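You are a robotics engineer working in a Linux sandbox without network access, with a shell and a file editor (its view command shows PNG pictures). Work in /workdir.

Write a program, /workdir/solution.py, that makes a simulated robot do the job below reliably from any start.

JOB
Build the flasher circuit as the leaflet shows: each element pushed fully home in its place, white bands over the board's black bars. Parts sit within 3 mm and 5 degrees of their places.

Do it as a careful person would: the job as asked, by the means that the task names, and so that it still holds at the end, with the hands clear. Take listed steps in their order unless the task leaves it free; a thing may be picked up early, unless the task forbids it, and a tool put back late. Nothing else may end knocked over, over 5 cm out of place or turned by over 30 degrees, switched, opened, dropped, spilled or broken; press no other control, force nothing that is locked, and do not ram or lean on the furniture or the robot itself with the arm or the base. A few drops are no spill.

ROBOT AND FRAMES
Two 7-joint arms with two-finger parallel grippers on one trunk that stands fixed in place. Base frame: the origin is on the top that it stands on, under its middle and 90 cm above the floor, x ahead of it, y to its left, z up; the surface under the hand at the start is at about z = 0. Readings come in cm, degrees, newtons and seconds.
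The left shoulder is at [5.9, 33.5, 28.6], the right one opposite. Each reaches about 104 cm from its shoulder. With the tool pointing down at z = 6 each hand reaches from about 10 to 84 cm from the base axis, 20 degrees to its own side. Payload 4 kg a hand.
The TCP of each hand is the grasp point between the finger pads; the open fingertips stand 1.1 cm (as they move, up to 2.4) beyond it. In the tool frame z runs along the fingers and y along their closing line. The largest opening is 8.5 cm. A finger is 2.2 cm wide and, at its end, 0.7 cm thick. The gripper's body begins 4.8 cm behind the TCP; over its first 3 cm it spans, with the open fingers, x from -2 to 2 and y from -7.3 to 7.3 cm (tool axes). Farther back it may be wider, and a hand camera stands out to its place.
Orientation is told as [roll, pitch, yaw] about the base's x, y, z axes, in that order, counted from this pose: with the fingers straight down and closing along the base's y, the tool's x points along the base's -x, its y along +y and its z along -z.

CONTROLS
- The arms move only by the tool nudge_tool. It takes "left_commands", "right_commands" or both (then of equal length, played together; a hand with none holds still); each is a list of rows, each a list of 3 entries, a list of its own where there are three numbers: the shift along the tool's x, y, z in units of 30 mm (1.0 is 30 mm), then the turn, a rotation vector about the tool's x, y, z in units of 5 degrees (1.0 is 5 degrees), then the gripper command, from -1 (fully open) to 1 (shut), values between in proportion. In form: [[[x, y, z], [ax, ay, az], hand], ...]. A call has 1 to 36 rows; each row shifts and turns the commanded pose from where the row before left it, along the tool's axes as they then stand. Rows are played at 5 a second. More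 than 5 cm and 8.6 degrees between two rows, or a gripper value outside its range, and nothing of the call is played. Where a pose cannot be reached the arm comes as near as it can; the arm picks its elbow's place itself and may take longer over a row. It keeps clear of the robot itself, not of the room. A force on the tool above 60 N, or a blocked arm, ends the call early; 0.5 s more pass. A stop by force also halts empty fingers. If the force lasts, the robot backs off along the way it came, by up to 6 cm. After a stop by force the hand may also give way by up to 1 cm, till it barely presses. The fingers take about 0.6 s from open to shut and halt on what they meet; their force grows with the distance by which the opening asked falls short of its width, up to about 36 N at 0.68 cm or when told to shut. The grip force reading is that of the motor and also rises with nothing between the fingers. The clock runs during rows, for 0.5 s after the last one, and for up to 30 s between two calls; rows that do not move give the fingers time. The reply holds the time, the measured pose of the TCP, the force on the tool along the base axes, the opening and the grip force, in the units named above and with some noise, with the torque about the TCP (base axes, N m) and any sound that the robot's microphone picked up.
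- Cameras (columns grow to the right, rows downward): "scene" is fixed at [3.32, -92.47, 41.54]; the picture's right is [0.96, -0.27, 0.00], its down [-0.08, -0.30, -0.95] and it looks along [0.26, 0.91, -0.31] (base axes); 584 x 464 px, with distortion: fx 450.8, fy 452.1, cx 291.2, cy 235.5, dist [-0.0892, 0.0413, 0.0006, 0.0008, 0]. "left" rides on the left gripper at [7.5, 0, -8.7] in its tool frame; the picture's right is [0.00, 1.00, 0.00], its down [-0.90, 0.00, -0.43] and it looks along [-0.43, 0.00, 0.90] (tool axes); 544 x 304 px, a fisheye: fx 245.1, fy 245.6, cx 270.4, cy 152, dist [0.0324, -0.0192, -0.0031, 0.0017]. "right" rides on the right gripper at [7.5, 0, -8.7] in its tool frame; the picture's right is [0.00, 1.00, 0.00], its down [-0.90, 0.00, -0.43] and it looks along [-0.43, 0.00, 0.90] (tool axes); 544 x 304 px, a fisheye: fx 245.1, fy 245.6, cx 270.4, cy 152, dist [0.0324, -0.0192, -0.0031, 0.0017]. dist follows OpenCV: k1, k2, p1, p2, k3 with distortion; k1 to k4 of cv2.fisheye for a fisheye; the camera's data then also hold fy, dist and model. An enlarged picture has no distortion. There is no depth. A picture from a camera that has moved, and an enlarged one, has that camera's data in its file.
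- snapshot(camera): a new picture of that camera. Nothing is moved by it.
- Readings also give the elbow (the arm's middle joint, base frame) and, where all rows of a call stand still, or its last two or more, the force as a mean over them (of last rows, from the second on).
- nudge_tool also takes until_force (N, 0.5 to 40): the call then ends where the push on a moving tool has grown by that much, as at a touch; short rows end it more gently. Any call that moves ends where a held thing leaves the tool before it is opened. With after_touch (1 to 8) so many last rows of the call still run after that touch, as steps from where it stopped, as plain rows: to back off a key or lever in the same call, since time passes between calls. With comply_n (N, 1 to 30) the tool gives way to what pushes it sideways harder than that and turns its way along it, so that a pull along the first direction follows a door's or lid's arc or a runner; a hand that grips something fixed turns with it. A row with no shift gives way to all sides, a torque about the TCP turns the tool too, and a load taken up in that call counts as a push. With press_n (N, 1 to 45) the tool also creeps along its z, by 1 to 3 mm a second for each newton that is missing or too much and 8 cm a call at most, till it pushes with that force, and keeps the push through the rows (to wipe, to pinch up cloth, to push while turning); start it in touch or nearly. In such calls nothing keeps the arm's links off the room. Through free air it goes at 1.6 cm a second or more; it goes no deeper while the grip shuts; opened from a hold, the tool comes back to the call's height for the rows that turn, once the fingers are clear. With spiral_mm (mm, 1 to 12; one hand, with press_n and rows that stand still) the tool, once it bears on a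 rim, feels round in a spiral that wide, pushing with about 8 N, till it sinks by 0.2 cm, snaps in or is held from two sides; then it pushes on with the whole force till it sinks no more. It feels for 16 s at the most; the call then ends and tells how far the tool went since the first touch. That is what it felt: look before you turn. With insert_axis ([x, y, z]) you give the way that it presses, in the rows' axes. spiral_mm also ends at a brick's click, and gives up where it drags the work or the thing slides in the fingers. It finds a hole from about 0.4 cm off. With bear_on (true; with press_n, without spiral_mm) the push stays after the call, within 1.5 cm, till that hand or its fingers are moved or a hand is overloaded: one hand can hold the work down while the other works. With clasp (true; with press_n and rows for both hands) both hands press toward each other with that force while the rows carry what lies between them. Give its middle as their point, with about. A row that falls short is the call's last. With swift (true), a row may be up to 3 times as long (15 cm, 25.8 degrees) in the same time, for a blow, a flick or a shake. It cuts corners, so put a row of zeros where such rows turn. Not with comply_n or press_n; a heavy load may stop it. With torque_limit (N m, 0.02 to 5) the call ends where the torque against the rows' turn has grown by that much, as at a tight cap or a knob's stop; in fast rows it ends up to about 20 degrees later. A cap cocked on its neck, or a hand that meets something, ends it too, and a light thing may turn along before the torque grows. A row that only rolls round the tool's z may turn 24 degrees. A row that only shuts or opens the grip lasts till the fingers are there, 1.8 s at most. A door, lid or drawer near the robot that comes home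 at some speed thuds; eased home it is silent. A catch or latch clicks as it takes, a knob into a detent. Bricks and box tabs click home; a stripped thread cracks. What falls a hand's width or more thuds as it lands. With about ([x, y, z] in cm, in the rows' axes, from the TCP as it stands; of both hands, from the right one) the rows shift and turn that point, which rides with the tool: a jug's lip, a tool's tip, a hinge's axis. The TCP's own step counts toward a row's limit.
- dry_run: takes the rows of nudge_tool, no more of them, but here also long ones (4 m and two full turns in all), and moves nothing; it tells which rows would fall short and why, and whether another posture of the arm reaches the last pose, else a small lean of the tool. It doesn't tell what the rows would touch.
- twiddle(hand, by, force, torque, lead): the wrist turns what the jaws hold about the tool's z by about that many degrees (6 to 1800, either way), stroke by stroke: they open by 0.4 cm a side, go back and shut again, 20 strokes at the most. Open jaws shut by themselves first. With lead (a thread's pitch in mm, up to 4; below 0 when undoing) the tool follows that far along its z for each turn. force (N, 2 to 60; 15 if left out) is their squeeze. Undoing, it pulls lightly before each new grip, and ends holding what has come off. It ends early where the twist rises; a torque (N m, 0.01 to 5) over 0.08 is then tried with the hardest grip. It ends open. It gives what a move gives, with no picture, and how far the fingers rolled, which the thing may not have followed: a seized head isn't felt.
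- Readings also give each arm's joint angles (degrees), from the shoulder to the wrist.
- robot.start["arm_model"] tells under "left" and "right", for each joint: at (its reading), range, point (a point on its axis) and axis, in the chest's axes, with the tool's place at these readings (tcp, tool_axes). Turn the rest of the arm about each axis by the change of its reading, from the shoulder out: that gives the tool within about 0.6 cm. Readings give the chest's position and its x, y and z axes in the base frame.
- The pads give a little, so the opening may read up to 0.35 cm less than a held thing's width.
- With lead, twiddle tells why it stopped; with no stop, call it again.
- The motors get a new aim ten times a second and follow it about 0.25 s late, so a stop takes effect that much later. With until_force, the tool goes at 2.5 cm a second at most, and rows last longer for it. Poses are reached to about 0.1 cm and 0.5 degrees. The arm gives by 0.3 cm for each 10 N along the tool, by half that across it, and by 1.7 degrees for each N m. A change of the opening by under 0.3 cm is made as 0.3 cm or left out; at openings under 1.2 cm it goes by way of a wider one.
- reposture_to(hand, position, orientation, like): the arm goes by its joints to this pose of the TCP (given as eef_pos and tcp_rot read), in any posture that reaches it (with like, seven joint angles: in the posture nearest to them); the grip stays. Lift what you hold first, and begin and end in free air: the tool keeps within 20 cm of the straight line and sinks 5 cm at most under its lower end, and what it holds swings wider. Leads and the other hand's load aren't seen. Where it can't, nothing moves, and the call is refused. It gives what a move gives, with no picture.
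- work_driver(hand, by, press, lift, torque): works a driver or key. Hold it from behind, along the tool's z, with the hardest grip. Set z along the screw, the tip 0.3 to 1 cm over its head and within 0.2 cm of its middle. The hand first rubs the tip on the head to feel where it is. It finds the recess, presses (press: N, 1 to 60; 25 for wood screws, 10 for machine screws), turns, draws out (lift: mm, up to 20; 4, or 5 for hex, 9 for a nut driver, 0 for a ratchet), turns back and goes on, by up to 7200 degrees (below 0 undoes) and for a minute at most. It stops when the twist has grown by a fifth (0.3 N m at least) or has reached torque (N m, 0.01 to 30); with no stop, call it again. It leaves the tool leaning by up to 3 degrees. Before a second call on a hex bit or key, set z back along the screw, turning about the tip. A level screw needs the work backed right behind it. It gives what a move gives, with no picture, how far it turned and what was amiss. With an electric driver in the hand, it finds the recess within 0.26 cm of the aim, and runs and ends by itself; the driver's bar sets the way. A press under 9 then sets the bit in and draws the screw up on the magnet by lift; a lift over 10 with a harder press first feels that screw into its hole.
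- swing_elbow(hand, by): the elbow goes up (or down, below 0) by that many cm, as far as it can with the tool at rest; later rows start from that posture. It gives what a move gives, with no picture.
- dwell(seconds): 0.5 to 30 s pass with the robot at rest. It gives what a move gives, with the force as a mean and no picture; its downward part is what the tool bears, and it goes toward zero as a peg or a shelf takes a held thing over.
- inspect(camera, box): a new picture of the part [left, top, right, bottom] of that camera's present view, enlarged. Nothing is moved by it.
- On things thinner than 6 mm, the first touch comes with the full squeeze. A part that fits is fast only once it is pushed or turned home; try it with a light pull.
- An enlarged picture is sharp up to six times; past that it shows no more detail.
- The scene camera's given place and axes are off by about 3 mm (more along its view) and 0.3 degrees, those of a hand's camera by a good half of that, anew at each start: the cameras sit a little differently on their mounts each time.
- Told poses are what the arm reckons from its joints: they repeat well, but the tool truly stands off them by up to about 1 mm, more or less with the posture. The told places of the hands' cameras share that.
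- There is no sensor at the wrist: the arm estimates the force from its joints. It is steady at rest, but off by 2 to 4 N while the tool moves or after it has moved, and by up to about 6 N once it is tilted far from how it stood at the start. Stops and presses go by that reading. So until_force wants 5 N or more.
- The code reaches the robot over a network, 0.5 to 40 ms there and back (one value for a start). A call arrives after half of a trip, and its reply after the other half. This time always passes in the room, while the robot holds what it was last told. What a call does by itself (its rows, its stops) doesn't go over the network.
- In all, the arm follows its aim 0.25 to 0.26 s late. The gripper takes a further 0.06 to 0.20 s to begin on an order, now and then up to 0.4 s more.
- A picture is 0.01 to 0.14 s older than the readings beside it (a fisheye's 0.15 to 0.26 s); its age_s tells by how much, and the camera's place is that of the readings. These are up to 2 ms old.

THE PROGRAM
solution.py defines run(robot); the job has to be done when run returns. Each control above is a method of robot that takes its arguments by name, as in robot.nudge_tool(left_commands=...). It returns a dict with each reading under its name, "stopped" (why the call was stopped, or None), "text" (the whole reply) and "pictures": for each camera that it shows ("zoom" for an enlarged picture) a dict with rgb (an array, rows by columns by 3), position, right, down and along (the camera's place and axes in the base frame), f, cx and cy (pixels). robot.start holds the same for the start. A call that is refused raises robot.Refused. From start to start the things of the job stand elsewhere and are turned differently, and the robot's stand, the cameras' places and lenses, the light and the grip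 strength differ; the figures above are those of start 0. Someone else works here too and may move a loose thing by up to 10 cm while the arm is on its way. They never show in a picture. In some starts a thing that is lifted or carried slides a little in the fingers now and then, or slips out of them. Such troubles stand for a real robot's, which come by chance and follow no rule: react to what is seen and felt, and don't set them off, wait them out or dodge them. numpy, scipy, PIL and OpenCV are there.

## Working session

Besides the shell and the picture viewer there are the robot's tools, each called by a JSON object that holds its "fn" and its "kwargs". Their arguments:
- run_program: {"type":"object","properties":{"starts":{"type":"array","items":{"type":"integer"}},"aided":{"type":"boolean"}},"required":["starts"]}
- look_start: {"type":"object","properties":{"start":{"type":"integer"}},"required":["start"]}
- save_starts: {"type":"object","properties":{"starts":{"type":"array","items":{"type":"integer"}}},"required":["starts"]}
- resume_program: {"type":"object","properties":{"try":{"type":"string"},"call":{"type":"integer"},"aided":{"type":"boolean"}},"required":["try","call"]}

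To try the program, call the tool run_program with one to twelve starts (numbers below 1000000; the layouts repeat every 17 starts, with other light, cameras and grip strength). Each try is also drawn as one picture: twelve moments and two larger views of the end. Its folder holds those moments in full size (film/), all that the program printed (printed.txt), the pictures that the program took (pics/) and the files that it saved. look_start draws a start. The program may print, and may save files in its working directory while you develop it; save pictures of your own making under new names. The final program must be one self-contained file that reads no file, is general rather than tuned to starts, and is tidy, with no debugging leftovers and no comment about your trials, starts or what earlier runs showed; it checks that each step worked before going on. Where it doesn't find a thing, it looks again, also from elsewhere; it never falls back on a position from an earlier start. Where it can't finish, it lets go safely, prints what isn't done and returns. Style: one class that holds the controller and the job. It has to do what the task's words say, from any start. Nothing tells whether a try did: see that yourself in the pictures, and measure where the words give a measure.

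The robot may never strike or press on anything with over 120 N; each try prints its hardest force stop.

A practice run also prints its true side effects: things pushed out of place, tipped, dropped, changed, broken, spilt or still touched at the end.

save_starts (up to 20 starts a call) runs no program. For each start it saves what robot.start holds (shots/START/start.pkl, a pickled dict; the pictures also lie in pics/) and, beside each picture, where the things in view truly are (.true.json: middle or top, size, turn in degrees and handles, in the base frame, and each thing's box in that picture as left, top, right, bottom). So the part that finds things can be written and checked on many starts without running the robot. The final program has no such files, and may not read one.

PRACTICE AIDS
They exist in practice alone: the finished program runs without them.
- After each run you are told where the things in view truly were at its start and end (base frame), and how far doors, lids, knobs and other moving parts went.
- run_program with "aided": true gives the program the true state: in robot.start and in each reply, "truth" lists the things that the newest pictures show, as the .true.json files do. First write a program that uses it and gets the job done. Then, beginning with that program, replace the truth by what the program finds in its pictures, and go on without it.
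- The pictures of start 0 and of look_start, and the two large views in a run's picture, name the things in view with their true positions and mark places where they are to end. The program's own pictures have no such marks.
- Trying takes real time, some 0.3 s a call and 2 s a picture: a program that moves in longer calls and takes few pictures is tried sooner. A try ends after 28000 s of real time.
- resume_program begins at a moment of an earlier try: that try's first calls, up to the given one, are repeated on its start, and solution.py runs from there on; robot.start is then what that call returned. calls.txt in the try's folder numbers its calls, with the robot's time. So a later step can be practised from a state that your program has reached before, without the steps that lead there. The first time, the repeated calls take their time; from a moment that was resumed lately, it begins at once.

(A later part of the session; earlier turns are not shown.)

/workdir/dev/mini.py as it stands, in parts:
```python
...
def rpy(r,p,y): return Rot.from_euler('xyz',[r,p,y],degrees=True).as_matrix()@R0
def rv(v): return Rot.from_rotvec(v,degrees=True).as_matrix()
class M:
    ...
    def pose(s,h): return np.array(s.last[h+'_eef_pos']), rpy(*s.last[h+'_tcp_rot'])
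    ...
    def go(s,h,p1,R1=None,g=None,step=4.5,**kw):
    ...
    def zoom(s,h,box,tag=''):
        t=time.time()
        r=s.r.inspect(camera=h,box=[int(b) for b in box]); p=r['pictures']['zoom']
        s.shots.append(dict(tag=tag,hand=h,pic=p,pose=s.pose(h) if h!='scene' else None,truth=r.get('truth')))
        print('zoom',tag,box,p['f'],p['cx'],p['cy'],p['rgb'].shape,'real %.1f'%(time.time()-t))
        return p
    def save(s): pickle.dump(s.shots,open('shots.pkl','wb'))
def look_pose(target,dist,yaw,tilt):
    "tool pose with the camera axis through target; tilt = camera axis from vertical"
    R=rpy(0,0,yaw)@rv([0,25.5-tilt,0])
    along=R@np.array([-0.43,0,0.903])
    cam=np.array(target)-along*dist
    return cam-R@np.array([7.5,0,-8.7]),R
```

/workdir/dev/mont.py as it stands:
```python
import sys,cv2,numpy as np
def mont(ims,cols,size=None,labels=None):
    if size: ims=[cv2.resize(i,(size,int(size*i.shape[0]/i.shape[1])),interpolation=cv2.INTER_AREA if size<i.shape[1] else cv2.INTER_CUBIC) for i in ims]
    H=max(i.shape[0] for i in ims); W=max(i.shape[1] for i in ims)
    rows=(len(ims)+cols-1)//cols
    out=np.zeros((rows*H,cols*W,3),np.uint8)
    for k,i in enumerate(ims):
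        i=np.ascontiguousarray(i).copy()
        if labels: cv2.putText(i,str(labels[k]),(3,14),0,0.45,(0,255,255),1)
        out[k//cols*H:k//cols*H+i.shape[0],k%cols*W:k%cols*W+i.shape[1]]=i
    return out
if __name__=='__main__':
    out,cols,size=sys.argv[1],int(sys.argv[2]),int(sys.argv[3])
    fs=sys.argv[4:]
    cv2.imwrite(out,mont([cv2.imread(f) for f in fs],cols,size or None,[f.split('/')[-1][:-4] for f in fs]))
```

View /workdir/pics/mos0.png

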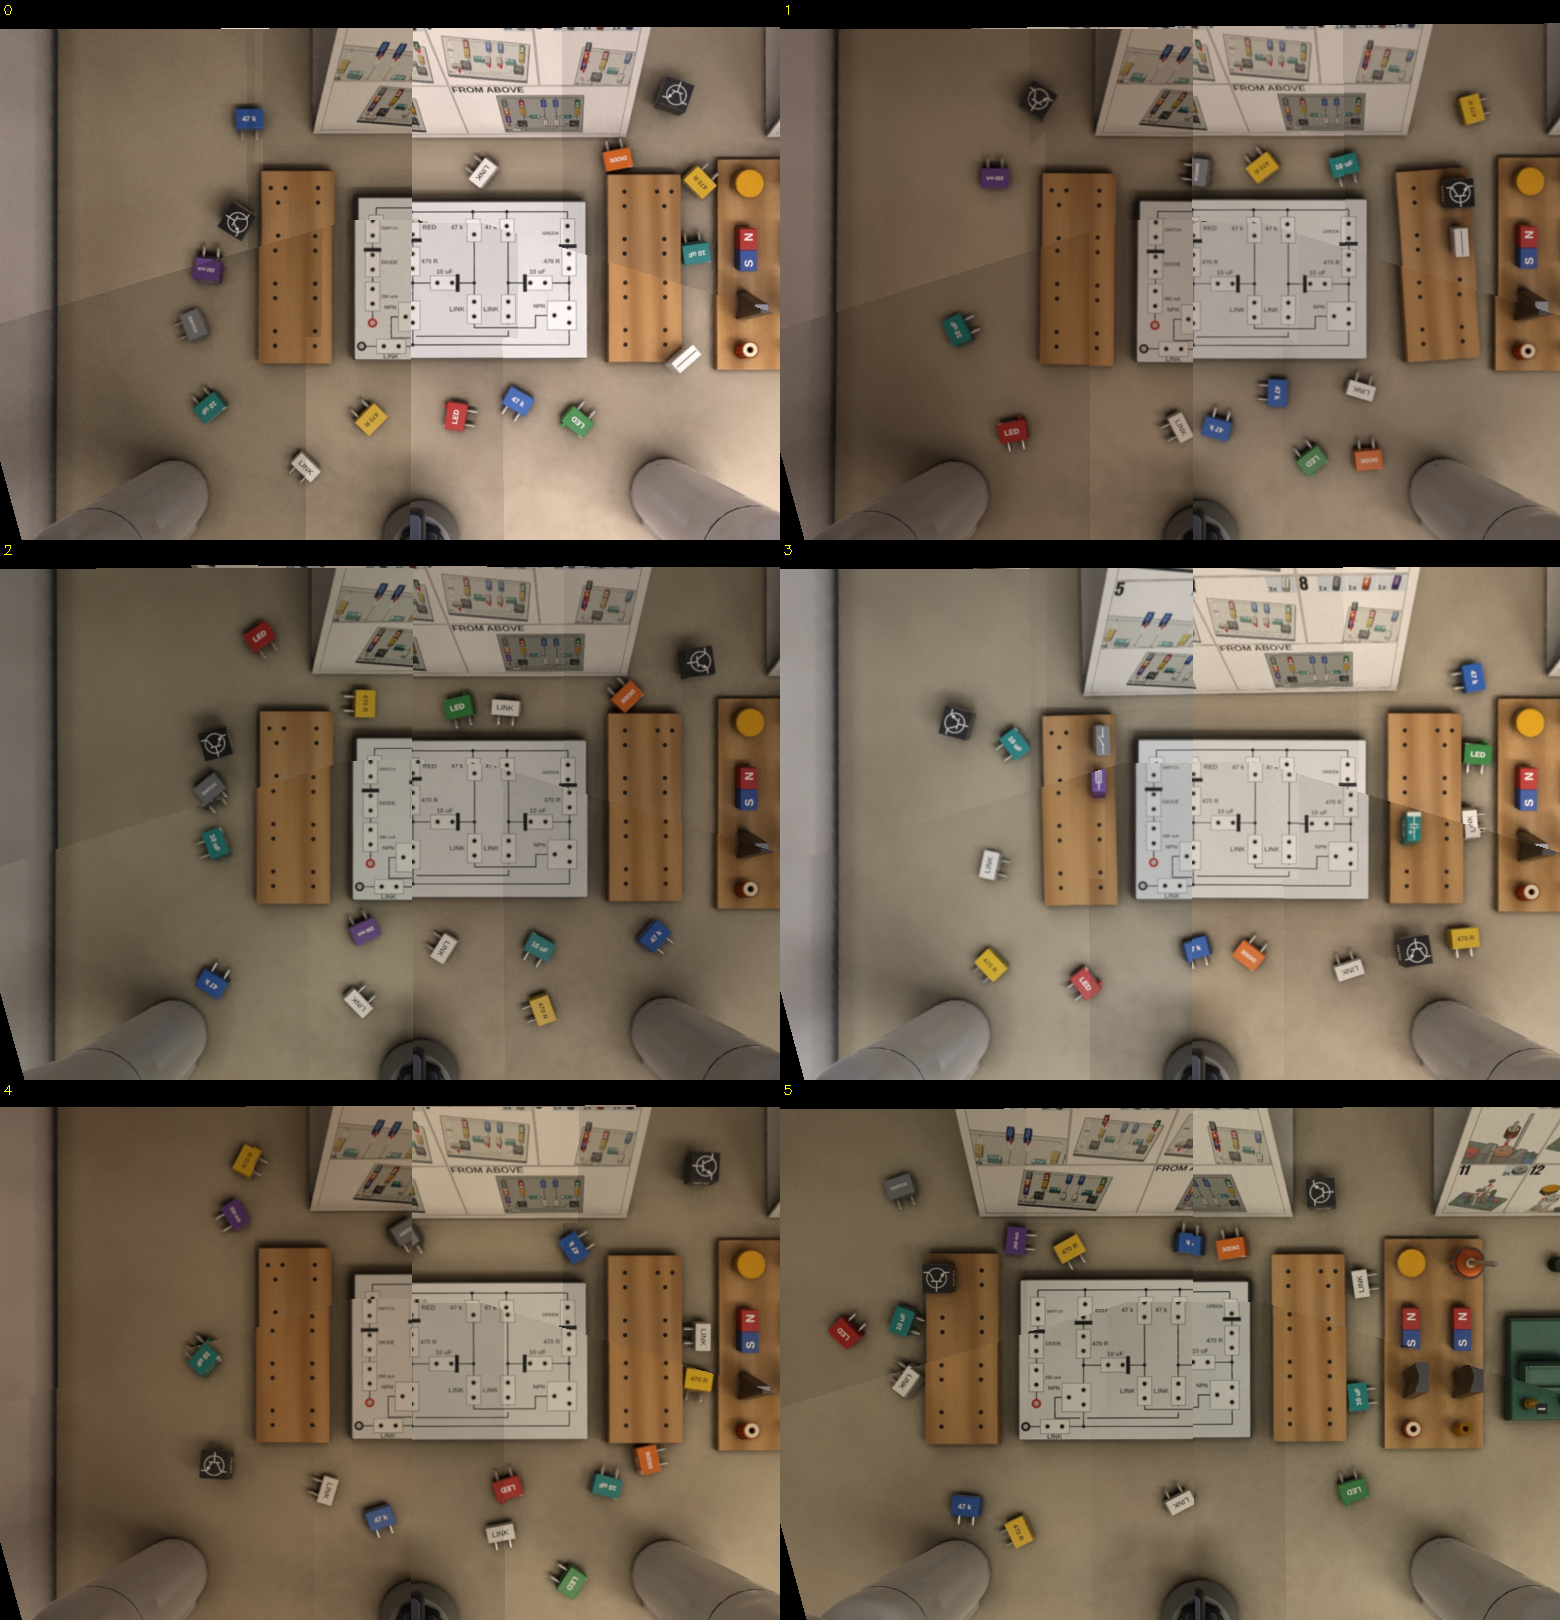

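View /workdir/pics/mos1.png

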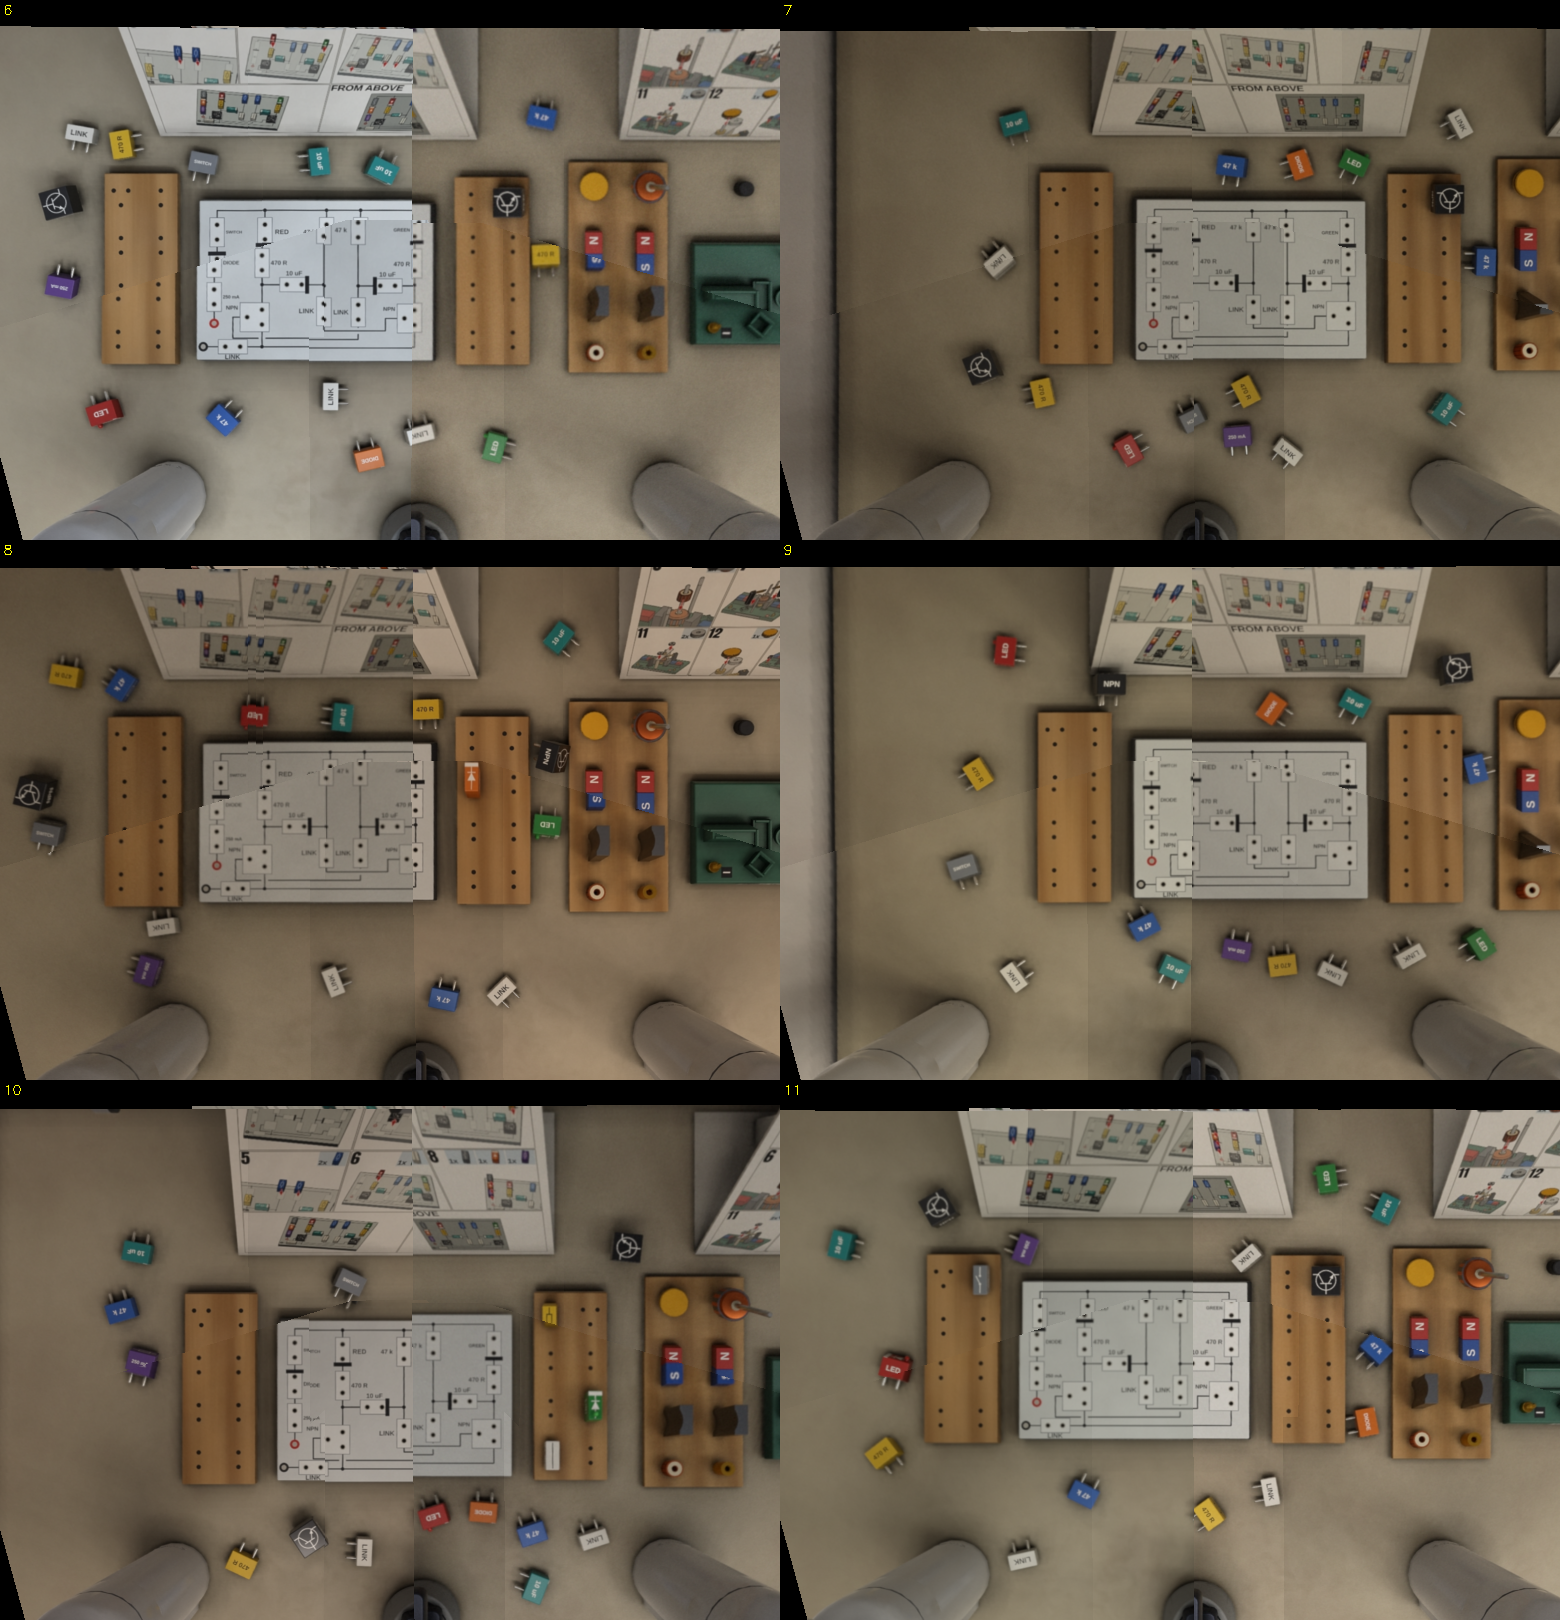

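View /workdir/pics/mos2.png

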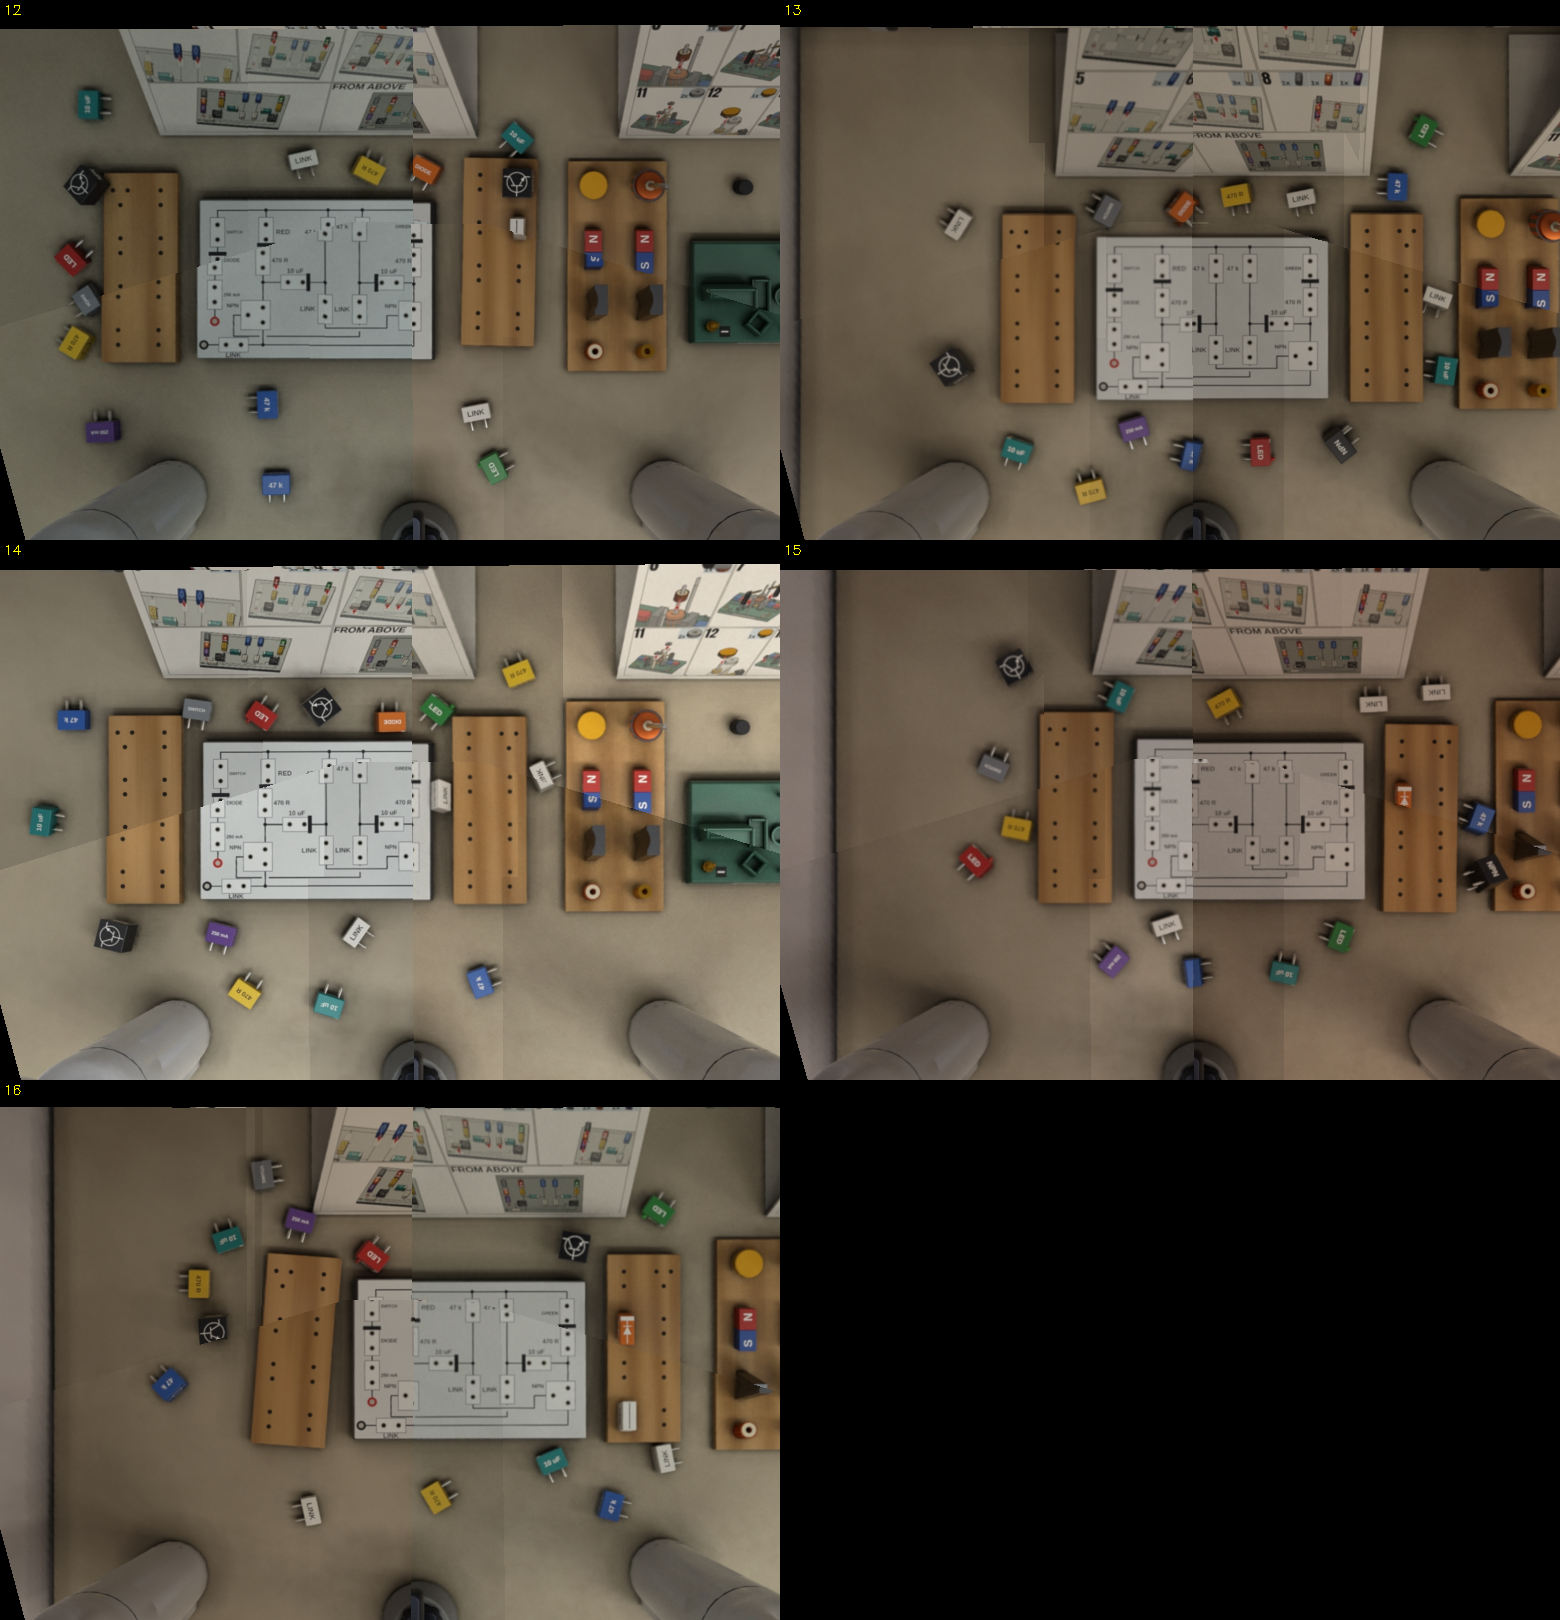

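```bash
cd /workdir
cat > dev/kin.py <<'EOF'
import numpy as np
from scipy.spatial.transform import Rotation as Rot
def skew(a): return np.array([[0,-a[2],a[1]],[a[2],0,-a[0]],[-a[1],a[0],0]])
class Kin:
    def __init__(s,model,chest):
        s.at=np.radians(model['at']); s.lim=np.radians(model['range'])
        s.pt=np.array(model['point'])+chest; s.ax=np.array(model['axis']); s.ax/=np.linalg.norm(s.ax,axis=1)[:,None]
        s.tcp=np.array(model['tcp'])+chest; s.R=Rot.from_matrix(np.array(model['tool_axes']).T).as_matrix()
        s.K=np.array([skew(a) for a in s.ax]); s.K2=s.K@s.K
    def fk(s,q):
        q=np.atleast_2d(q); d=q-s.at
        R=np.tile(np.eye(3),(len(q),1,1)); t=np.zeros((len(q),3)); P=[];A=[]
        for j in range(7):
            P.append(R@s.pt[j]+t); A.append(R@s.ax[j])
            Rj=np.eye(3)+np.sin(d[:,j])[:,None,None]*s.K[j]+(1-np.cos(d[:,j]))[:,None,None]*s.K2[j]
            R=R@Rj; t=P[-1]-R@s.pt[j]
        return R@s.tcp+t,R@s.R,np.stack(P,1),np.stack(A,1)
    def ik(s,p,R,q,it=60):
        q=np.atleast_2d(q).copy()
        for _ in range(it):
            p0,R0,P,A=s.fk(q)
            e=np.hstack([(p-p0)/30,Rot.from_matrix(R@R0.transpose(0,2,1)).as_rotvec()])
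            J=np.concatenate([np.cross(A,p0[:,None]-P)/30,A],2)
            dq=(J@np.linalg.solve(J.transpose(0,2,1)@J+1e-3*np.eye(6),e[...,None]))[...,0]
            dq*=np.minimum(1,0.4/(np.abs(dq).max(1,keepdims=True)+1e-9))
            q=np.clip(q+dq,s.lim[:,0]+.03,s.lim[:,1]-.03)
        return q,np.linalg.norm(e,axis=1)
EOF
python3 - <<'EOF'
import pickle,sys,numpy as np
sys.path.insert(0,'/workdir/dev')
from kin import *
np.set_printoptions(precision=2,suppress=True,linewidth=160)
for s in (0,2,5):
    st=pickle.load(open(f'/workdir/shots/{s}/start.pkl','rb'))
    for h in ('left','right'):
        k=Kin(st['arm_model'][h],np.array(st['chest position']))
        p,R,P,A=k.fk(np.zeros(7)); print(s,h,p,R.ravel()); 
        if s==0: print(P[0].T,A[0].T)
for s in range(17):
    st=pickle.load(open(f'/workdir/shots/{s}/start.pkl','rb')); print(s,st['left_joint angles'],st['right_joint angles'])
EOF
```

```text
0 left [[  6.01  32.83 133.06]] [-1. -0.  0.  0. -1. -0.  0. -0.  1.]
[[  6.     6.     6.     6.     5.99   6.     6.  ]
 [ 32.97  33.51  34.14  33.5   32.87  32.85  32.83]
 [ 15.76  28.59  49.63  70.67  91.52 102.11 118.86]] [[ 0.  0.  0.  0.  0.  0.  0.]
 [ 0.  1. -0.  1. -0.  1. -0.]
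 [-1.  0.  1.  0.  1.  0.  1.]]
0 right [[  6.01 -32.89 133.06]] [-1. -0.  0.  0. -1. -0.  0. -0.  1.]
[[  6.     6.     6.     6.     6.01   6.01   6.01]
 [-33.03 -33.57 -34.21 -33.57 -32.93 -32.91 -32.89]
 [ 15.76  28.59  49.63  70.67  91.51 102.11 118.86]] [[ 0.  0. -0.  0. -0.  0. -0.]
 [ 0.  1.  0.  1.  0.  1.  0.]
 [ 1.  0. -1.  0. -1.  0. -1.]]
2 left [[  6.01  32.86 133.05]] [-1.  0.  0. -0. -1. -0.  0. -0.  1.]
2 right [[  5.99 -32.86 133.05]] [-1. -0.  0.  0. -1. -0.  0. -0.  1.]
5 left [[  5.97  32.85 133.06]] [-1.  0. -0. -0. -1.  0. -0.  0.  1.]
5 right [[  5.96 -32.88 133.05]] [-1. -0. -0.  0. -1.  0. -0.  0.  1.]
0 [-11.3, 12.5, -39.1, 89.8, 8.0, 80.5, 151.6] [22.3, 11.6, -19.3, 89.0, 3.9, 80.1, 138.2]
1 [-5.3, 19.4, -43.7, 84.4, 13.5, 81.5, 141.6] [-36.4, 37.6, -79.8, 88.7, 37.1, 84.7, 135.2]
2 [-130.0, -39.2, -79.9, 109.1, -39.0, 81.4, -120.0] [44.3, 19.9, -1.8, 80.2, 0.6, 79.9, 133.9]
3 [4.6, 17.5, -29.8, 82.8, 8.7, 82.0, 145.5] [-26.5, 32.1, -66.6, 81.8, 29.4, 84.8, 140.7]
4 [4.0, 15.2, -27.2, 84.2, 6.9, 82.3, 148.8] [-14.8, 32.0, -49.8, 86.5, 25.0, 73.1, 142.1]
5 [-6.7, 30.0, 37.6, 78.8, -18.2, 77.3, -135.5] [49.3, 26.1, -0.4, 81.2, 0.2, 72.7, 130.3]
6 [-12.2, 25.3, 32.9, 78.5, -13.6, 80.1, -135.2] [46.2, 37.8, -0.6, 57.7, 0.4, 84.4, 133.3]
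7 [-5.9, 15.6, -34.2, 98.1, 9.3, 69.2, 149.3] [-20.9, 30.5, -54.9, 86.8, 25.3, 75.9, 143.6]
8 [-2.4, 12.6, 30.7, 86.3, -6.5, 82.8, -146.8] [49.2, 27.2, -3.2, 77.2, 1.6, 75.6, 127.6]
9 [-29.8, 18.9, -67.0, 89.3, 17.6, 83.3, 141.8] [-1.0, 20.0, -38.4, 86.7, 12.5, 77.6, 141.6]
10 [47.8, 31.4, 74.3, 98.9, -31.4, 74.2, -146.6] [27.5, 13.0, -15.3, 84.8, 3.4, 82.7, 137.1]
11 [26.1, 13.0, 45.9, 98.0, -9.7, 73.1, -158.1] [28.2, 13.0, -14.5, 85.8, 3.3, 81.6, 137.2]
12 [-18.9, 27.1, 25.5, 79.5, -11.6, 76.1, -135.3] [46.7, 23.0, -1.1, 81.5, 0.4, 75.4, 132.1]
13 [-5.4, 14.7, -33.4, 96.7, 8.5, 71.1, 150.2] [-25.3, 33.0, -66.6, 81.4, 30.1, 84.9, 139.6]
14 [-22.8, 24.7, 19.9, 83.0, -8.5, 73.9, -136.6] [47.5, 22.1, 0.3, 78.8, -0.1, 79.1, 132.8]
15 [-13.0, 26.0, -40.7, 85.8, 17.3, 74.7, 150.5] [0.2, 22.5, -36.9, 93.6, 14.3, 68.8, 139.7]
16 [-16.4, 19.2, -30.6, 96.6, 10.5, 67.0, 163.0] [1.1, 22.7, -38.0, 89.3, 14.4, 73.0, 138.8]
```

```bash
cd /workdir; cat >> dev/mini.py <<'EOF'
import sys; sys.path.insert(0,'/workdir/dev')
from kin import Kin
def to_rpy(R): return Rot.from_matrix(R@R0.T).as_euler('xyz',degrees=True)
def frame(z,y):
    z=np.array(z,float); z/=np.linalg.norm(z); y=np.array(y,float); y-=z*(y@z); y/=np.linalg.norm(y)
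    return np.column_stack([np.cross(y,z),y,z])
def jmove(m,h,p,R,like=None):
    st=m.r.start
    k=Kin(st['arm_model'][h],np.array(st['chest position']))
    q0=np.radians(m.last[h+'_joint angles'])
    rng=np.random.default_rng(0)
    nom=np.radians([10,25,-15,90,0,70,0])
    seeds=nom+rng.normal(size=(60,7))*[.7,.3,.7,.3,.7,.4,2]
    q,e=k.ik(np.array(p,float),R,np.vstack([q0,seeds]))
    c=np.linalg.norm((q-nom)[:,:6]*[1,1,1.5,1,1,1],axis=1)+0.2*np.linalg.norm(q-q0,axis=1)+1e3*(e>1e-3)
    q=q[c.argmin()]
    t=time.time(); t0=m.last['time']
    try:
        m.last=m.r.reposture_to(hand=h,position=[float(v) for v in p],orientation=[float(v) for v in to_rpy(R)],like=[float(v) for v in np.degrees(q)])
    except m.r.Refused as ex:
        print('REFUSED',ex,np.degrees(q).round(),c.min()); return
    p1,R1=m.pose(h)
    print('jmove',h,'dq',np.degrees(q-q0).round(),'qerr',(np.array(m.last[h+'_joint angles'])-np.degrees(q)).round(1),'err',(p1-p).round(2),Rot.from_matrix(R1.T@R).as_rotvec(degrees=True).round(2),'dt %.1f real %.1f'%(m.last['time']-t0,time.time()-t),m.last['stopped'])
EOF
cat dev/mini.py > solution.py; cat >> solution.py <<'EOF'
def run(robot):
    sys.stdout=open('log.txt','w')
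    m=M(robot)
    jmove(m,'left',[35,25,25],rpy(0,0,0))
    print(m.last['text'])
    Rr=frame([0,1,0],[1,0,0])
    if Rr[2,0]>0: Rr=frame([0,1,0],[-1,0,0])
    jmove(m,'right',[34,-8,22],rpy(0,0,0))
    jmove(m,'right',[34,0,18],Rr)
    p,R=look_pose([34,-4,18],26,-90,0)
    jmove(m,'left',p,R)
    for g in (-1,-0.5,-0.1,0.15,0.4,0.6,1):
        m.last=robot.nudge_tool(right_commands=[[[0,0,0],[0,0,0],g]]); m.g['right']=g
        print(g,m.last['right_finger_gap'],m.last['right_grasp_force'],m.last['time'])
        m.zoom('left',[190,40,350,200],'finger%.2f'%m.last['right_finger_gap'])
    m.go('right',[34,0,18],Rr@rv([0,0,90]),g=0.15)
    m.zoom('left',[170,0,370,200],'side')
    m.go('right',[34,5,18],None)
    m.zoom('left',[170,0,370,200],'side')
    jmove(m,'left',[35,25,25],rpy(0,0,0))
    jmove(m,'right',[34,-8,12],rpy(0,0,90))
    jmove(m,'right',[34,-8,12],rpy(0,0,180))
    jmove(m,'right',[34,-8,12],rpy(0,0,0))
    jmove(m,'right',[34,-8,12],rpy(0,0,-90))
    def nd(d,w=(0,0,0),n=1,hold=0,**kw):
        p0,R0_=m.pose('right'); t0=m.last['time']
        m.last=robot.nudge_tool(right_commands=[[[v/3/n for v in d],[v/5/n for v in w],1]]*n+[[[0,0,0],[0,0,0],1]]*hold,**kw)
        p1,R1=m.pose('right')
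        print('nd',d,w,n,hold,'->',(R0_.T@(p1-p0)).round(2),Rot.from_matrix(R0_.T@R1).as_rotvec(degrees=True).round(2),p1,m.last['right_tcp_rot'],m.last['right_wrist_force'],m.last['stopped'],round(m.last['time']-t0,1))
    for i in range(3): nd([0,0,0])
    for i in range(4): nd([0.03,0,0])
    for i in range(3): nd([0,0.1,0])
    for i in range(3): nd([0,-0.1,0],hold=3)
    for i in range(3): nd([0,0,0],[0.3,0,0])
    for i in range(3): nd([0,0,2],n=2); nd([0,0,-2],n=2)
    nd([0,0,6],n=3)
    for i in range(2):
        nd([0,0,3],n=12,until_force=6); print(m.last['text'][:0]); nd([0,0,0],hold=2); nd([0,0,-1])
    nd([0,0,3],n=30,until_force=5); nd([0,0,0],hold=2); nd([0,0,0.1]); nd([0,0,0.1]);nd([0,0,0.1]); nd([0,0,-0.1]); nd([0,0,-0.1]); nd([0,0,-0.1]);nd([0,0,-0.1]);nd([0,0,-0.1]); nd([0,0,-4])
    m.save()
EOF
```

```text
(no output)
```

{"fn": "run_program", "kwargs": {"starts": [0]}}

```text
start 0: the program ran to its end; ended at 117 s after 67 calls; force stops 0; side effects: none; picture: runs/007_start0/film.png
truly, at the start (base frame, cm): plug-in transistor middle [42.3, 24.6, 2.0], turned -122.0 degrees; plug-in transistor middle [58.7, -33.3, 2.0], turned 161.0 degrees; plug-in capacitor middle [18.4, 28.4, 0.9], turned -51.0 degrees; plug-in capacitor middle [39.0, -36.5, 0.9], turned -82.0 degrees; yellow resistor middle [16.9, 7.2, 0.9], turned -44.0 degrees; yellow resistor middle [48.1, -37.6, 0.9], turned -136.0 degrees; blue resistor middle [54.8, 23.0, 0.9], turned 91.0 degrees; blue resistor middle [17.9, -12.7, 0.9], turned 60.0 degrees; red lamp module middle [16.5, -5.3, 0.9], turned 171.0 degrees; green lamp module middle [16.1, -21.2, 0.9], turned -131.0 degrees; bridging plug middle [24.0, -34.1, 2.2], turned 131.0 degrees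; bridging plug middle [49.4, -8.0, 0.9], turned -38.0 degrees; bridging plug middle [9.6, 15.7, 0.9], turned 46.0 degrees; plug-in fuse middle [36.6, 28.3, 0.9], turned -96.0 degrees; plug-in diode middle [51.4, -26.2, 0.9], turned -79.0 degrees; plug-in switch middle [28.5, 30.7, 0.9], turned 22.0 degrees
truly, at the end (base frame, cm): plug-in transistor middle [42.3, 24.6, 2.0], turned -122.0 degrees; plug-in transistor middle [58.7, -33.3, 2.0], turned 161.0 degrees; plug-in capacitor middle [18.4, 28.4, 0.9], turned -51.0 degrees; plug-in capacitor middle [39.0, -36.5, 0.9], turned -82.0 degrees; yellow resistor middle [16.9, 7.2, 0.9], turned -44.0 degrees; yellow resistor middle [48.1, -37.6, 0.9], turned -136.0 degrees; blue resistor middle [54.8, 23.0, 0.9], turned 91.0 degrees; blue resistor middle [17.9, -12.7, 0.9], turned 60.0 degrees; red lamp module middle [16.5, -5.3, 0.9], turned 171.0 degrees; green lamp module middle [16.1, -21.2, 0.9], turned -131.0 degrees; bridging plug middle [24.0, -34.1, 2.2], turned 131.0 degrees; bridging plug middle [49.4, -8.0, 0.9], turned -38.0 degrees; bridging plug middle [9.6, 15.7, 0.9], turned 46.0 degrees; plug-in fuse middle [36.6, 28.3, 0.9], turned -96.0 degrees; plug-in diode middle [51.4, -26.2, 0.9], turned -79.0 degrees; plug-in switch middle [28.5, 30.7, 0.9], turned 22.0 degrees
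solution.py:73: UserWarning: Gimbal lock detected. Setting third angle to zero since it is not possible to uniquely determine all angles.
  jmove(m,'right',[34,0,18],Rr)
```

```bash
cd /workdir; grep -v '^zoom' runs/007*/log.txt | grep -v -E '^(left|right)_|chest'; python3 dev/mont.py pics/c.png 3 500 $(ls runs/007*/pics/*zoom.png)
```

```text
jmove left dq [ 12.  -9.  23.  24.  -7. -18.  12.] qerr [-1.  -0.  -1.1  0.   0.1  0.1  0.1] err [-0.05  0.05 -0.01] [ 0.   0.  -0.2] dt 1.8 real 2.0 None
time: 1.8
jmove right dq [  3.   4.  -1.  17.   2. -21.  -7.] qerr [-0.5  0.1 -0.5 -0.   0.2  0.  -0.1] err [ 0.03  0.   -0.06] [0.  0.  0.1] dt 1.8 real 1.9 None
jmove right dq [ -34.   48.    5.   28. -100.   17. -114.] qerr [ 0.1  0.1  0.1  0.1 -0.2  0.2  0.4] err [-0.01  0.05 -0.01] [-0.2  0.   0. ] dt 6.4 real 4.5 None
jmove left dq [  63.   40.   18.  -70.   11.   53. -312.] qerr [-0.4 -0.  -0.9  0.   0.3 -0.1 -0. ] err [ 0.01  0.   -0.02] [-0.11  0.2  -0.18] dt 16.4 real 12.8 None
-1 8.53 0.1 27.1
-0.5 6.4 0.1 28.2
-0.1 4.72 0.2 29.3
0.15 3.6 0.1 30.2
0.4 2.52 0.1 31.1
0.6 1.72 0.2 32.0
1 0.0 27.3 33.0
go right 12 err [ 0.02  0.03 -0.02] [ 0.1 -0.2 -0. ] None t 36.0 real 2.6 [-9.7, 64.9, -17.3, 134.0, -92.6, 74.5, -72.1] [5.3, -2.1, 2.4]
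go right 2 err [-0.09  0.04  0.03] [ 0.  -0.1 -0. ] None t 36.9 real 0.7 [-2.9, 65.6, -21.5, 132.6, -101.8, 73.4, -70.6] [5.1, -2.0, 2.3]
jmove left dq [-58. -40. -11.  71. -12. -53. 313.] qerr [-2.2  0.1 -2.5 -0.2  0.2  0.2 -0.3] err [0.02 0.   0.04] [ 0.1  0.  -0.1] dt 16.4 real 13.0 None
jmove right dq [ 29. -40.   1. -18. 115. -32. -74.] qerr [ 0.7 -0.2  1.   0.1 -0.7 -0.2  0.9] err [ 0.04  0.04 -0.02] [0.  0.1 0. ] dt 6.5 real 5.3 None
jmove right dq [-1.  0. -2. -0.  1.  0. 89.] qerr [ 0.1 -0.1  0.2  0.  -0.1  0.1  0.1] err [-0.01 -0.01  0.02] [0. 0. 0.] dt 5.3 real 4.7 None
jmove right dq [  0.  -0.   0.   0.  -0.  -0. 180.] qerr [-1.9  0.3 -2.6  0.1  1.9  0.  -1.9] err [0.03 0.03 0.01] [0.1 0.2 0. ] dt 9.6 real 9.3 None
jmove right dq [  4.  -1.   5.  -0.  -4.  -0. -86.] qerr [ 0.8 -0.1  1.2  0.  -0.6 -0.2  0.6] err [ 0.02 -0.01 -0.03] [-0.   0.1 -0.1] dt 5.1 real 5.2 None
nd [0, 0, 0] (0, 0, 0) 1 0 -> [0. 0. 0.] [-0.   0.  -0.1] [34.02 -8.01 11.97] [0.0, -0.1, -90.0] [1.1, 0.4, -0.1] None 1.1
nd [0, 0, 0] (0, 0, 0) 1 0 -> [0. 0. 0.] [0. 0. 0.] [34.02 -8.01 11.97] [0.0, -0.1, -90.0] [0.7, 0.3, -0.2] None 0.7
nd [0, 0, 0] (0, 0, 0) 1 0 -> [0. 0. 0.] [0. 0. 0.] [34.02 -8.01 11.97] [0.0, -0.1, -90.0] [0.9, 0.3, -0.3] None 0.7
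nd [0.03, 0, 0] (0, 0, 0) 1 0 -> [0. 0. 0.] [0. 0. 0.] [34.02 -8.01 11.97] [0.0, -0.1, -90.0] [0.9, 0.3, -0.4] None 0.7
nd [0.03, 0, 0] (0, 0, 0) 1 0 -> [0. 0. 0.] [0. 0. 0.] [34.02 -8.01 11.97] [0.0, -0.1, -90.0] [0.9, 0.5, -0.4] None 0.7
nd [0.03, 0, 0] (0, 0, 0) 1 0 -> [0.1  0.03 0.01] [0. 0. 0.] [34.05 -7.91 11.96] [0.0, -0.1, -90.0] [0.0, 0.0, -0.9] None 0.7
nd [0.03, 0, 0] (0, 0, 0) 1 0 -> [0. 0. 0.] [0. 0. 0.] [34.05 -7.91 11.96] [0.0, -0.1, -90.0] [0.2, 0.1, -0.7] None 0.7
nd [0, 0.1, 0] (0, 0, 0) 1 0 -> [0. 0. 0.] [0. 0. 0.] [34.05 -7.91 11.96] [0.0, -0.1, -90.0] [0.1, -0.1, -0.7] None 0.7
nd [0, 0.1, 0] (0, 0, 0) 1 0 -> [ 0.02  0.16 -0.01] [ 0.  -0.   0.1] [34.21 -7.89 11.97] [0.0, -0.1, -90.1] [0.1, 0.2, -0.5] None 0.7
nd [0, 0.1, 0] (0, 0, 0) 1 0 -> [-0.04  0.1  -0.01] [-0.   0.  -0.1] [34.31 -7.93 11.98] [0.0, -0.1, -90.0] [0.3, -0.6, -1.0] None 0.7
nd [0, -0.1, 0] (0, 0, 0) 1 3 -> [ 0.03 -0.08  0.02] [0. 0. 0.] [34.23 -7.9  11.96] [0.0, -0.1, -90.0] [0.3, 0.3, -0.7] None 1.3
nd [0, -0.1, 0] (0, 0, 0) 1 3 -> [ 0.05 -0.12 -0.  ] [0. 0. 0.] [34.11 -7.85 11.96] [0.0, -0.1, -90.0] [0.8, 1.1, -1.1] None 1.3
nd [0, -0.1, 0] (0, 0, 0) 1 3 -> [ 0.01 -0.05 -0.01] [0. 0. 0.] [34.06 -7.84 11.97] [0.0, -0.1, -90.0] [1.4, 0.5, -0.7] None 1.3
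nd [0, 0, 0] [0.3, 0, 0] 1 0 -> [-0.09 -0.03  0.01] [ 0.4  0.2 -0. ] [34.03 -7.93 11.96] [-0.4, 0.1, -90.0] [1.7, 0.4, -1.9] None 0.7
nd [0, 0, 0] [0.3, 0, 0] 1 0 -> [ 0.05 -0.02  0.  ] [ 0.1 -0.  -0. ] [34.01 -7.88 11.96] [-0.5, 0.1, -90.0] [1.8, 0.0, -2.0] None 0.7
nd [0, 0, 0] [0.3, 0, 0] 1 0 -> [-0.02  0.02 -0.01] [ 0.4  0.1 -0. ] [34.03 -7.9  11.97] [-0.9, 0.2, -90.0] [0.1, 0.0, -0.8] None 0.7
nd [0, 0, 2] (0, 0, 0) 2 0 -> [ 0.02 -0.06  2.01] [ 0.1 -0.  -0. ] [33.94 -7.87  9.96] [-1.0, 0.2, -90.0] [0.7, 0.2, 0.1] None 0.9
nd [0, 0, -2] (0, 0, 0) 2 0 -> [ 0.03  0.01 -2.05] [-0.1  0.   0. ] [33.99 -7.85 12.01] [-0.9, 0.2, -90.0] [-0.1, 0.1, -0.8] None 0.9
nd [0, 0, 2] (0, 0, 0) 2 0 -> [-0.09  0.    1.98] [0.1 0.  0.1] [33.96 -7.93 10.03] [-1.0, 0.2, -90.1] [0.2, 0.4, 0.0] None 0.9
nd [0, 0, -2] (0, 0, 0) 2 0 -> [-0.   -0.02 -1.98] [-0.1 -0.  -0.1] [33.97 -7.94 12.01] [-0.9, 0.2, -90.0] [0.1, 0.4, -0.9] None 0.9
nd [0, 0, 2] (0, 0, 0) 2 0 -> [0.02 0.04 2.05] [ 0.1 -0.  -0. ] [33.98 -7.91  9.96] [-1.0, 0.2, -90.0] [-0.2, 0.4, -1.2] None 1.0
nd [0, 0, -2] (0, 0, 0) 2 0 -> [-0.01 -0.03 -2.1 ] [-0.1  0.   0. ] [33.99 -7.93 12.06] [-0.9, 0.2, -90.0] [0.0, -0.1, -1.0] None 0.9
nd [0, 0, 6] (0, 0, 0) 3 0 -> [ 0.03 -0.    6.07] [ 0.1 -0.1  0. ] [33.89 -7.88  5.99] [-1.0, 0.1, -90.0] [1.3, -0.3, -0.2] None 1.1
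nd [0, 0, 3] (0, 0, 0) 12 0 -> [-0.01 -0.01  1.17] [-0.1  0.1 -0. ] [33.86 -7.89  4.82] [-0.9, 0.2, -90.0] [0.8, 0.7, -0.3] stopped in row 7 (right hand): the force on the tool changed by as much as was asked; the commanded pose now lies on the row's line, as far along as the tool got 1.9

nd [0, 0, 0] (0, 0, 0) 1 2 -> [-0.01 -0.   -0.  ] [0. 0. 0.] [33.86 -7.9   4.82] [-0.9, 0.2, -90.0] [0.9, 0.5, -0.6] None 1.1
nd [0, 0, -1] (0, 0, 0) 1 0 -> [ 0.03  0.08 -0.94] [-0.   0.   0.1] [33.95 -7.87  5.76] [-0.9, 0.2, -90.1] [-0.6, 0.1, -0.9] None 0.7
nd [0, 0, 3] (0, 0, 0) 12 0 -> [-0.01 -0.06  0.95] [ 0.  -0.  -0.1] [33.88 -7.88  4.81] [-0.9, 0.2, -90.0] [0.1, -0.2, -0.4] stopped in row 6 (right hand): the force on the tool changed by as much as was asked; the commanded pose now lies on the row's line, as far along as the tool got 1.6

nd [0, 0, 0] (0, 0, 0) 1 2 -> [-0.02 -0.01  0.  ] [0. 0. 0.] [33.87 -7.9   4.81] [-0.9, 0.2, -90.0] [0.3, -0.3, -0.7] None 1.1
nd [0, 0, -1] (0, 0, 0) 1 0 -> [-0.04 -0.03 -0.99] [-0.   0.   0.1] [33.86 -7.94  5.8 ] [-0.9, 0.2, -90.1] [0.9, -0.4, -1.1] None 0.7
nd [0, 0, 3] (0, 0, 0) 30 0 -> [0.07 0.03 0.99] [ 0.  -0.  -0.1] [33.87 -7.87  4.81] [-0.9, 0.2, -90.0] [1.1, -0.4, -0.2] stopped in row 13 (right hand): the force on the tool changed by as much as was asked; the commanded pose now lies on the row's line, as far along as the tool got 3.1
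nd [0, 0, 0] (0, 0, 0) 1 2 -> [0. 0. 0.] [0. 0. 0.] [33.87 -7.87  4.81] [-0.9, 0.2, -90.0] [0.9, -0.2, -0.3] None 1.1
nd [0, 0, 0.1] (0, 0, 0) 1 0 -> [-0.    0.    0.01] [0. 0. 0.] [33.87 -7.87  4.8 ] [-0.9, 0.2, -90.0] [0.6, -0.9, 2.2] None 0.7
nd [0, 0, 0.1] (0, 0, 0) 1 0 -> [0. 0. 0.] [-0.  -0.1  0.1] [33.87 -7.87  4.8 ] [-0.9, 0.1, -90.1] [0.2, -1.0, 4.8] None 0.7
nd [0, 0, 0.1] (0, 0, 0) 1 0 -> [0. 0. 0.] [0. 0. 0.] [33.87 -7.87  4.8 ] [-0.9, 0.1, -90.1] [-0.5, -1.1, 7.1] None 0.7
nd [0, 0, -0.1] (0, 0, 0) 1 0 -> [0. 0. 0.] [0. 0. 0.] [33.87 -7.87  4.8 ] [-0.9, 0.1, -90.1] [0.1, -0.7, 4.8] None 0.7
nd [0, 0, -0.1] (0, 0, 0) 1 0 -> [0. 0. 0.] [0. 0. 0.] [33.87 -7.87  4.8 ] [-0.9, 0.1, -90.1] [0.4, -0.5, 2.7] None 0.7
nd [0, 0, -0.1] (0, 0, 0) 1 0 -> [ 0.   -0.   -0.01] [ 0.   0.1 -0.1] [33.87 -7.87  4.81] [-0.9, 0.2, -90.0] [0.8, 0.0, 0.3] None 0.7
nd [0, 0, -0.1] (0, 0, 0) 1 0 -> [-0.01 -0.   -0.1 ] [0. 0. 0.] [33.87 -7.88  4.91] [-0.9, 0.2, -90.0] [0.0, -0.4, -1.8] None 0.7
nd [0, 0, -0.1] (0, 0, 0) 1 0 -> [ 0.   -0.02 -0.11] [0. 0. 0.] [33.85 -7.88  5.02] [-0.9, 0.2, -90.0] [0.6, 0.6, -0.6] None 0.7
nd [0, 0, -4] (0, 0, 0) 1 0 -> [-0.02  0.06 -4.04] [-0.1  0.1 -0. ] [33.97 -7.91  9.06] [-0.8, 0.3, -90.0] [0.1, 0.0, 0.0] None 0.7
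```

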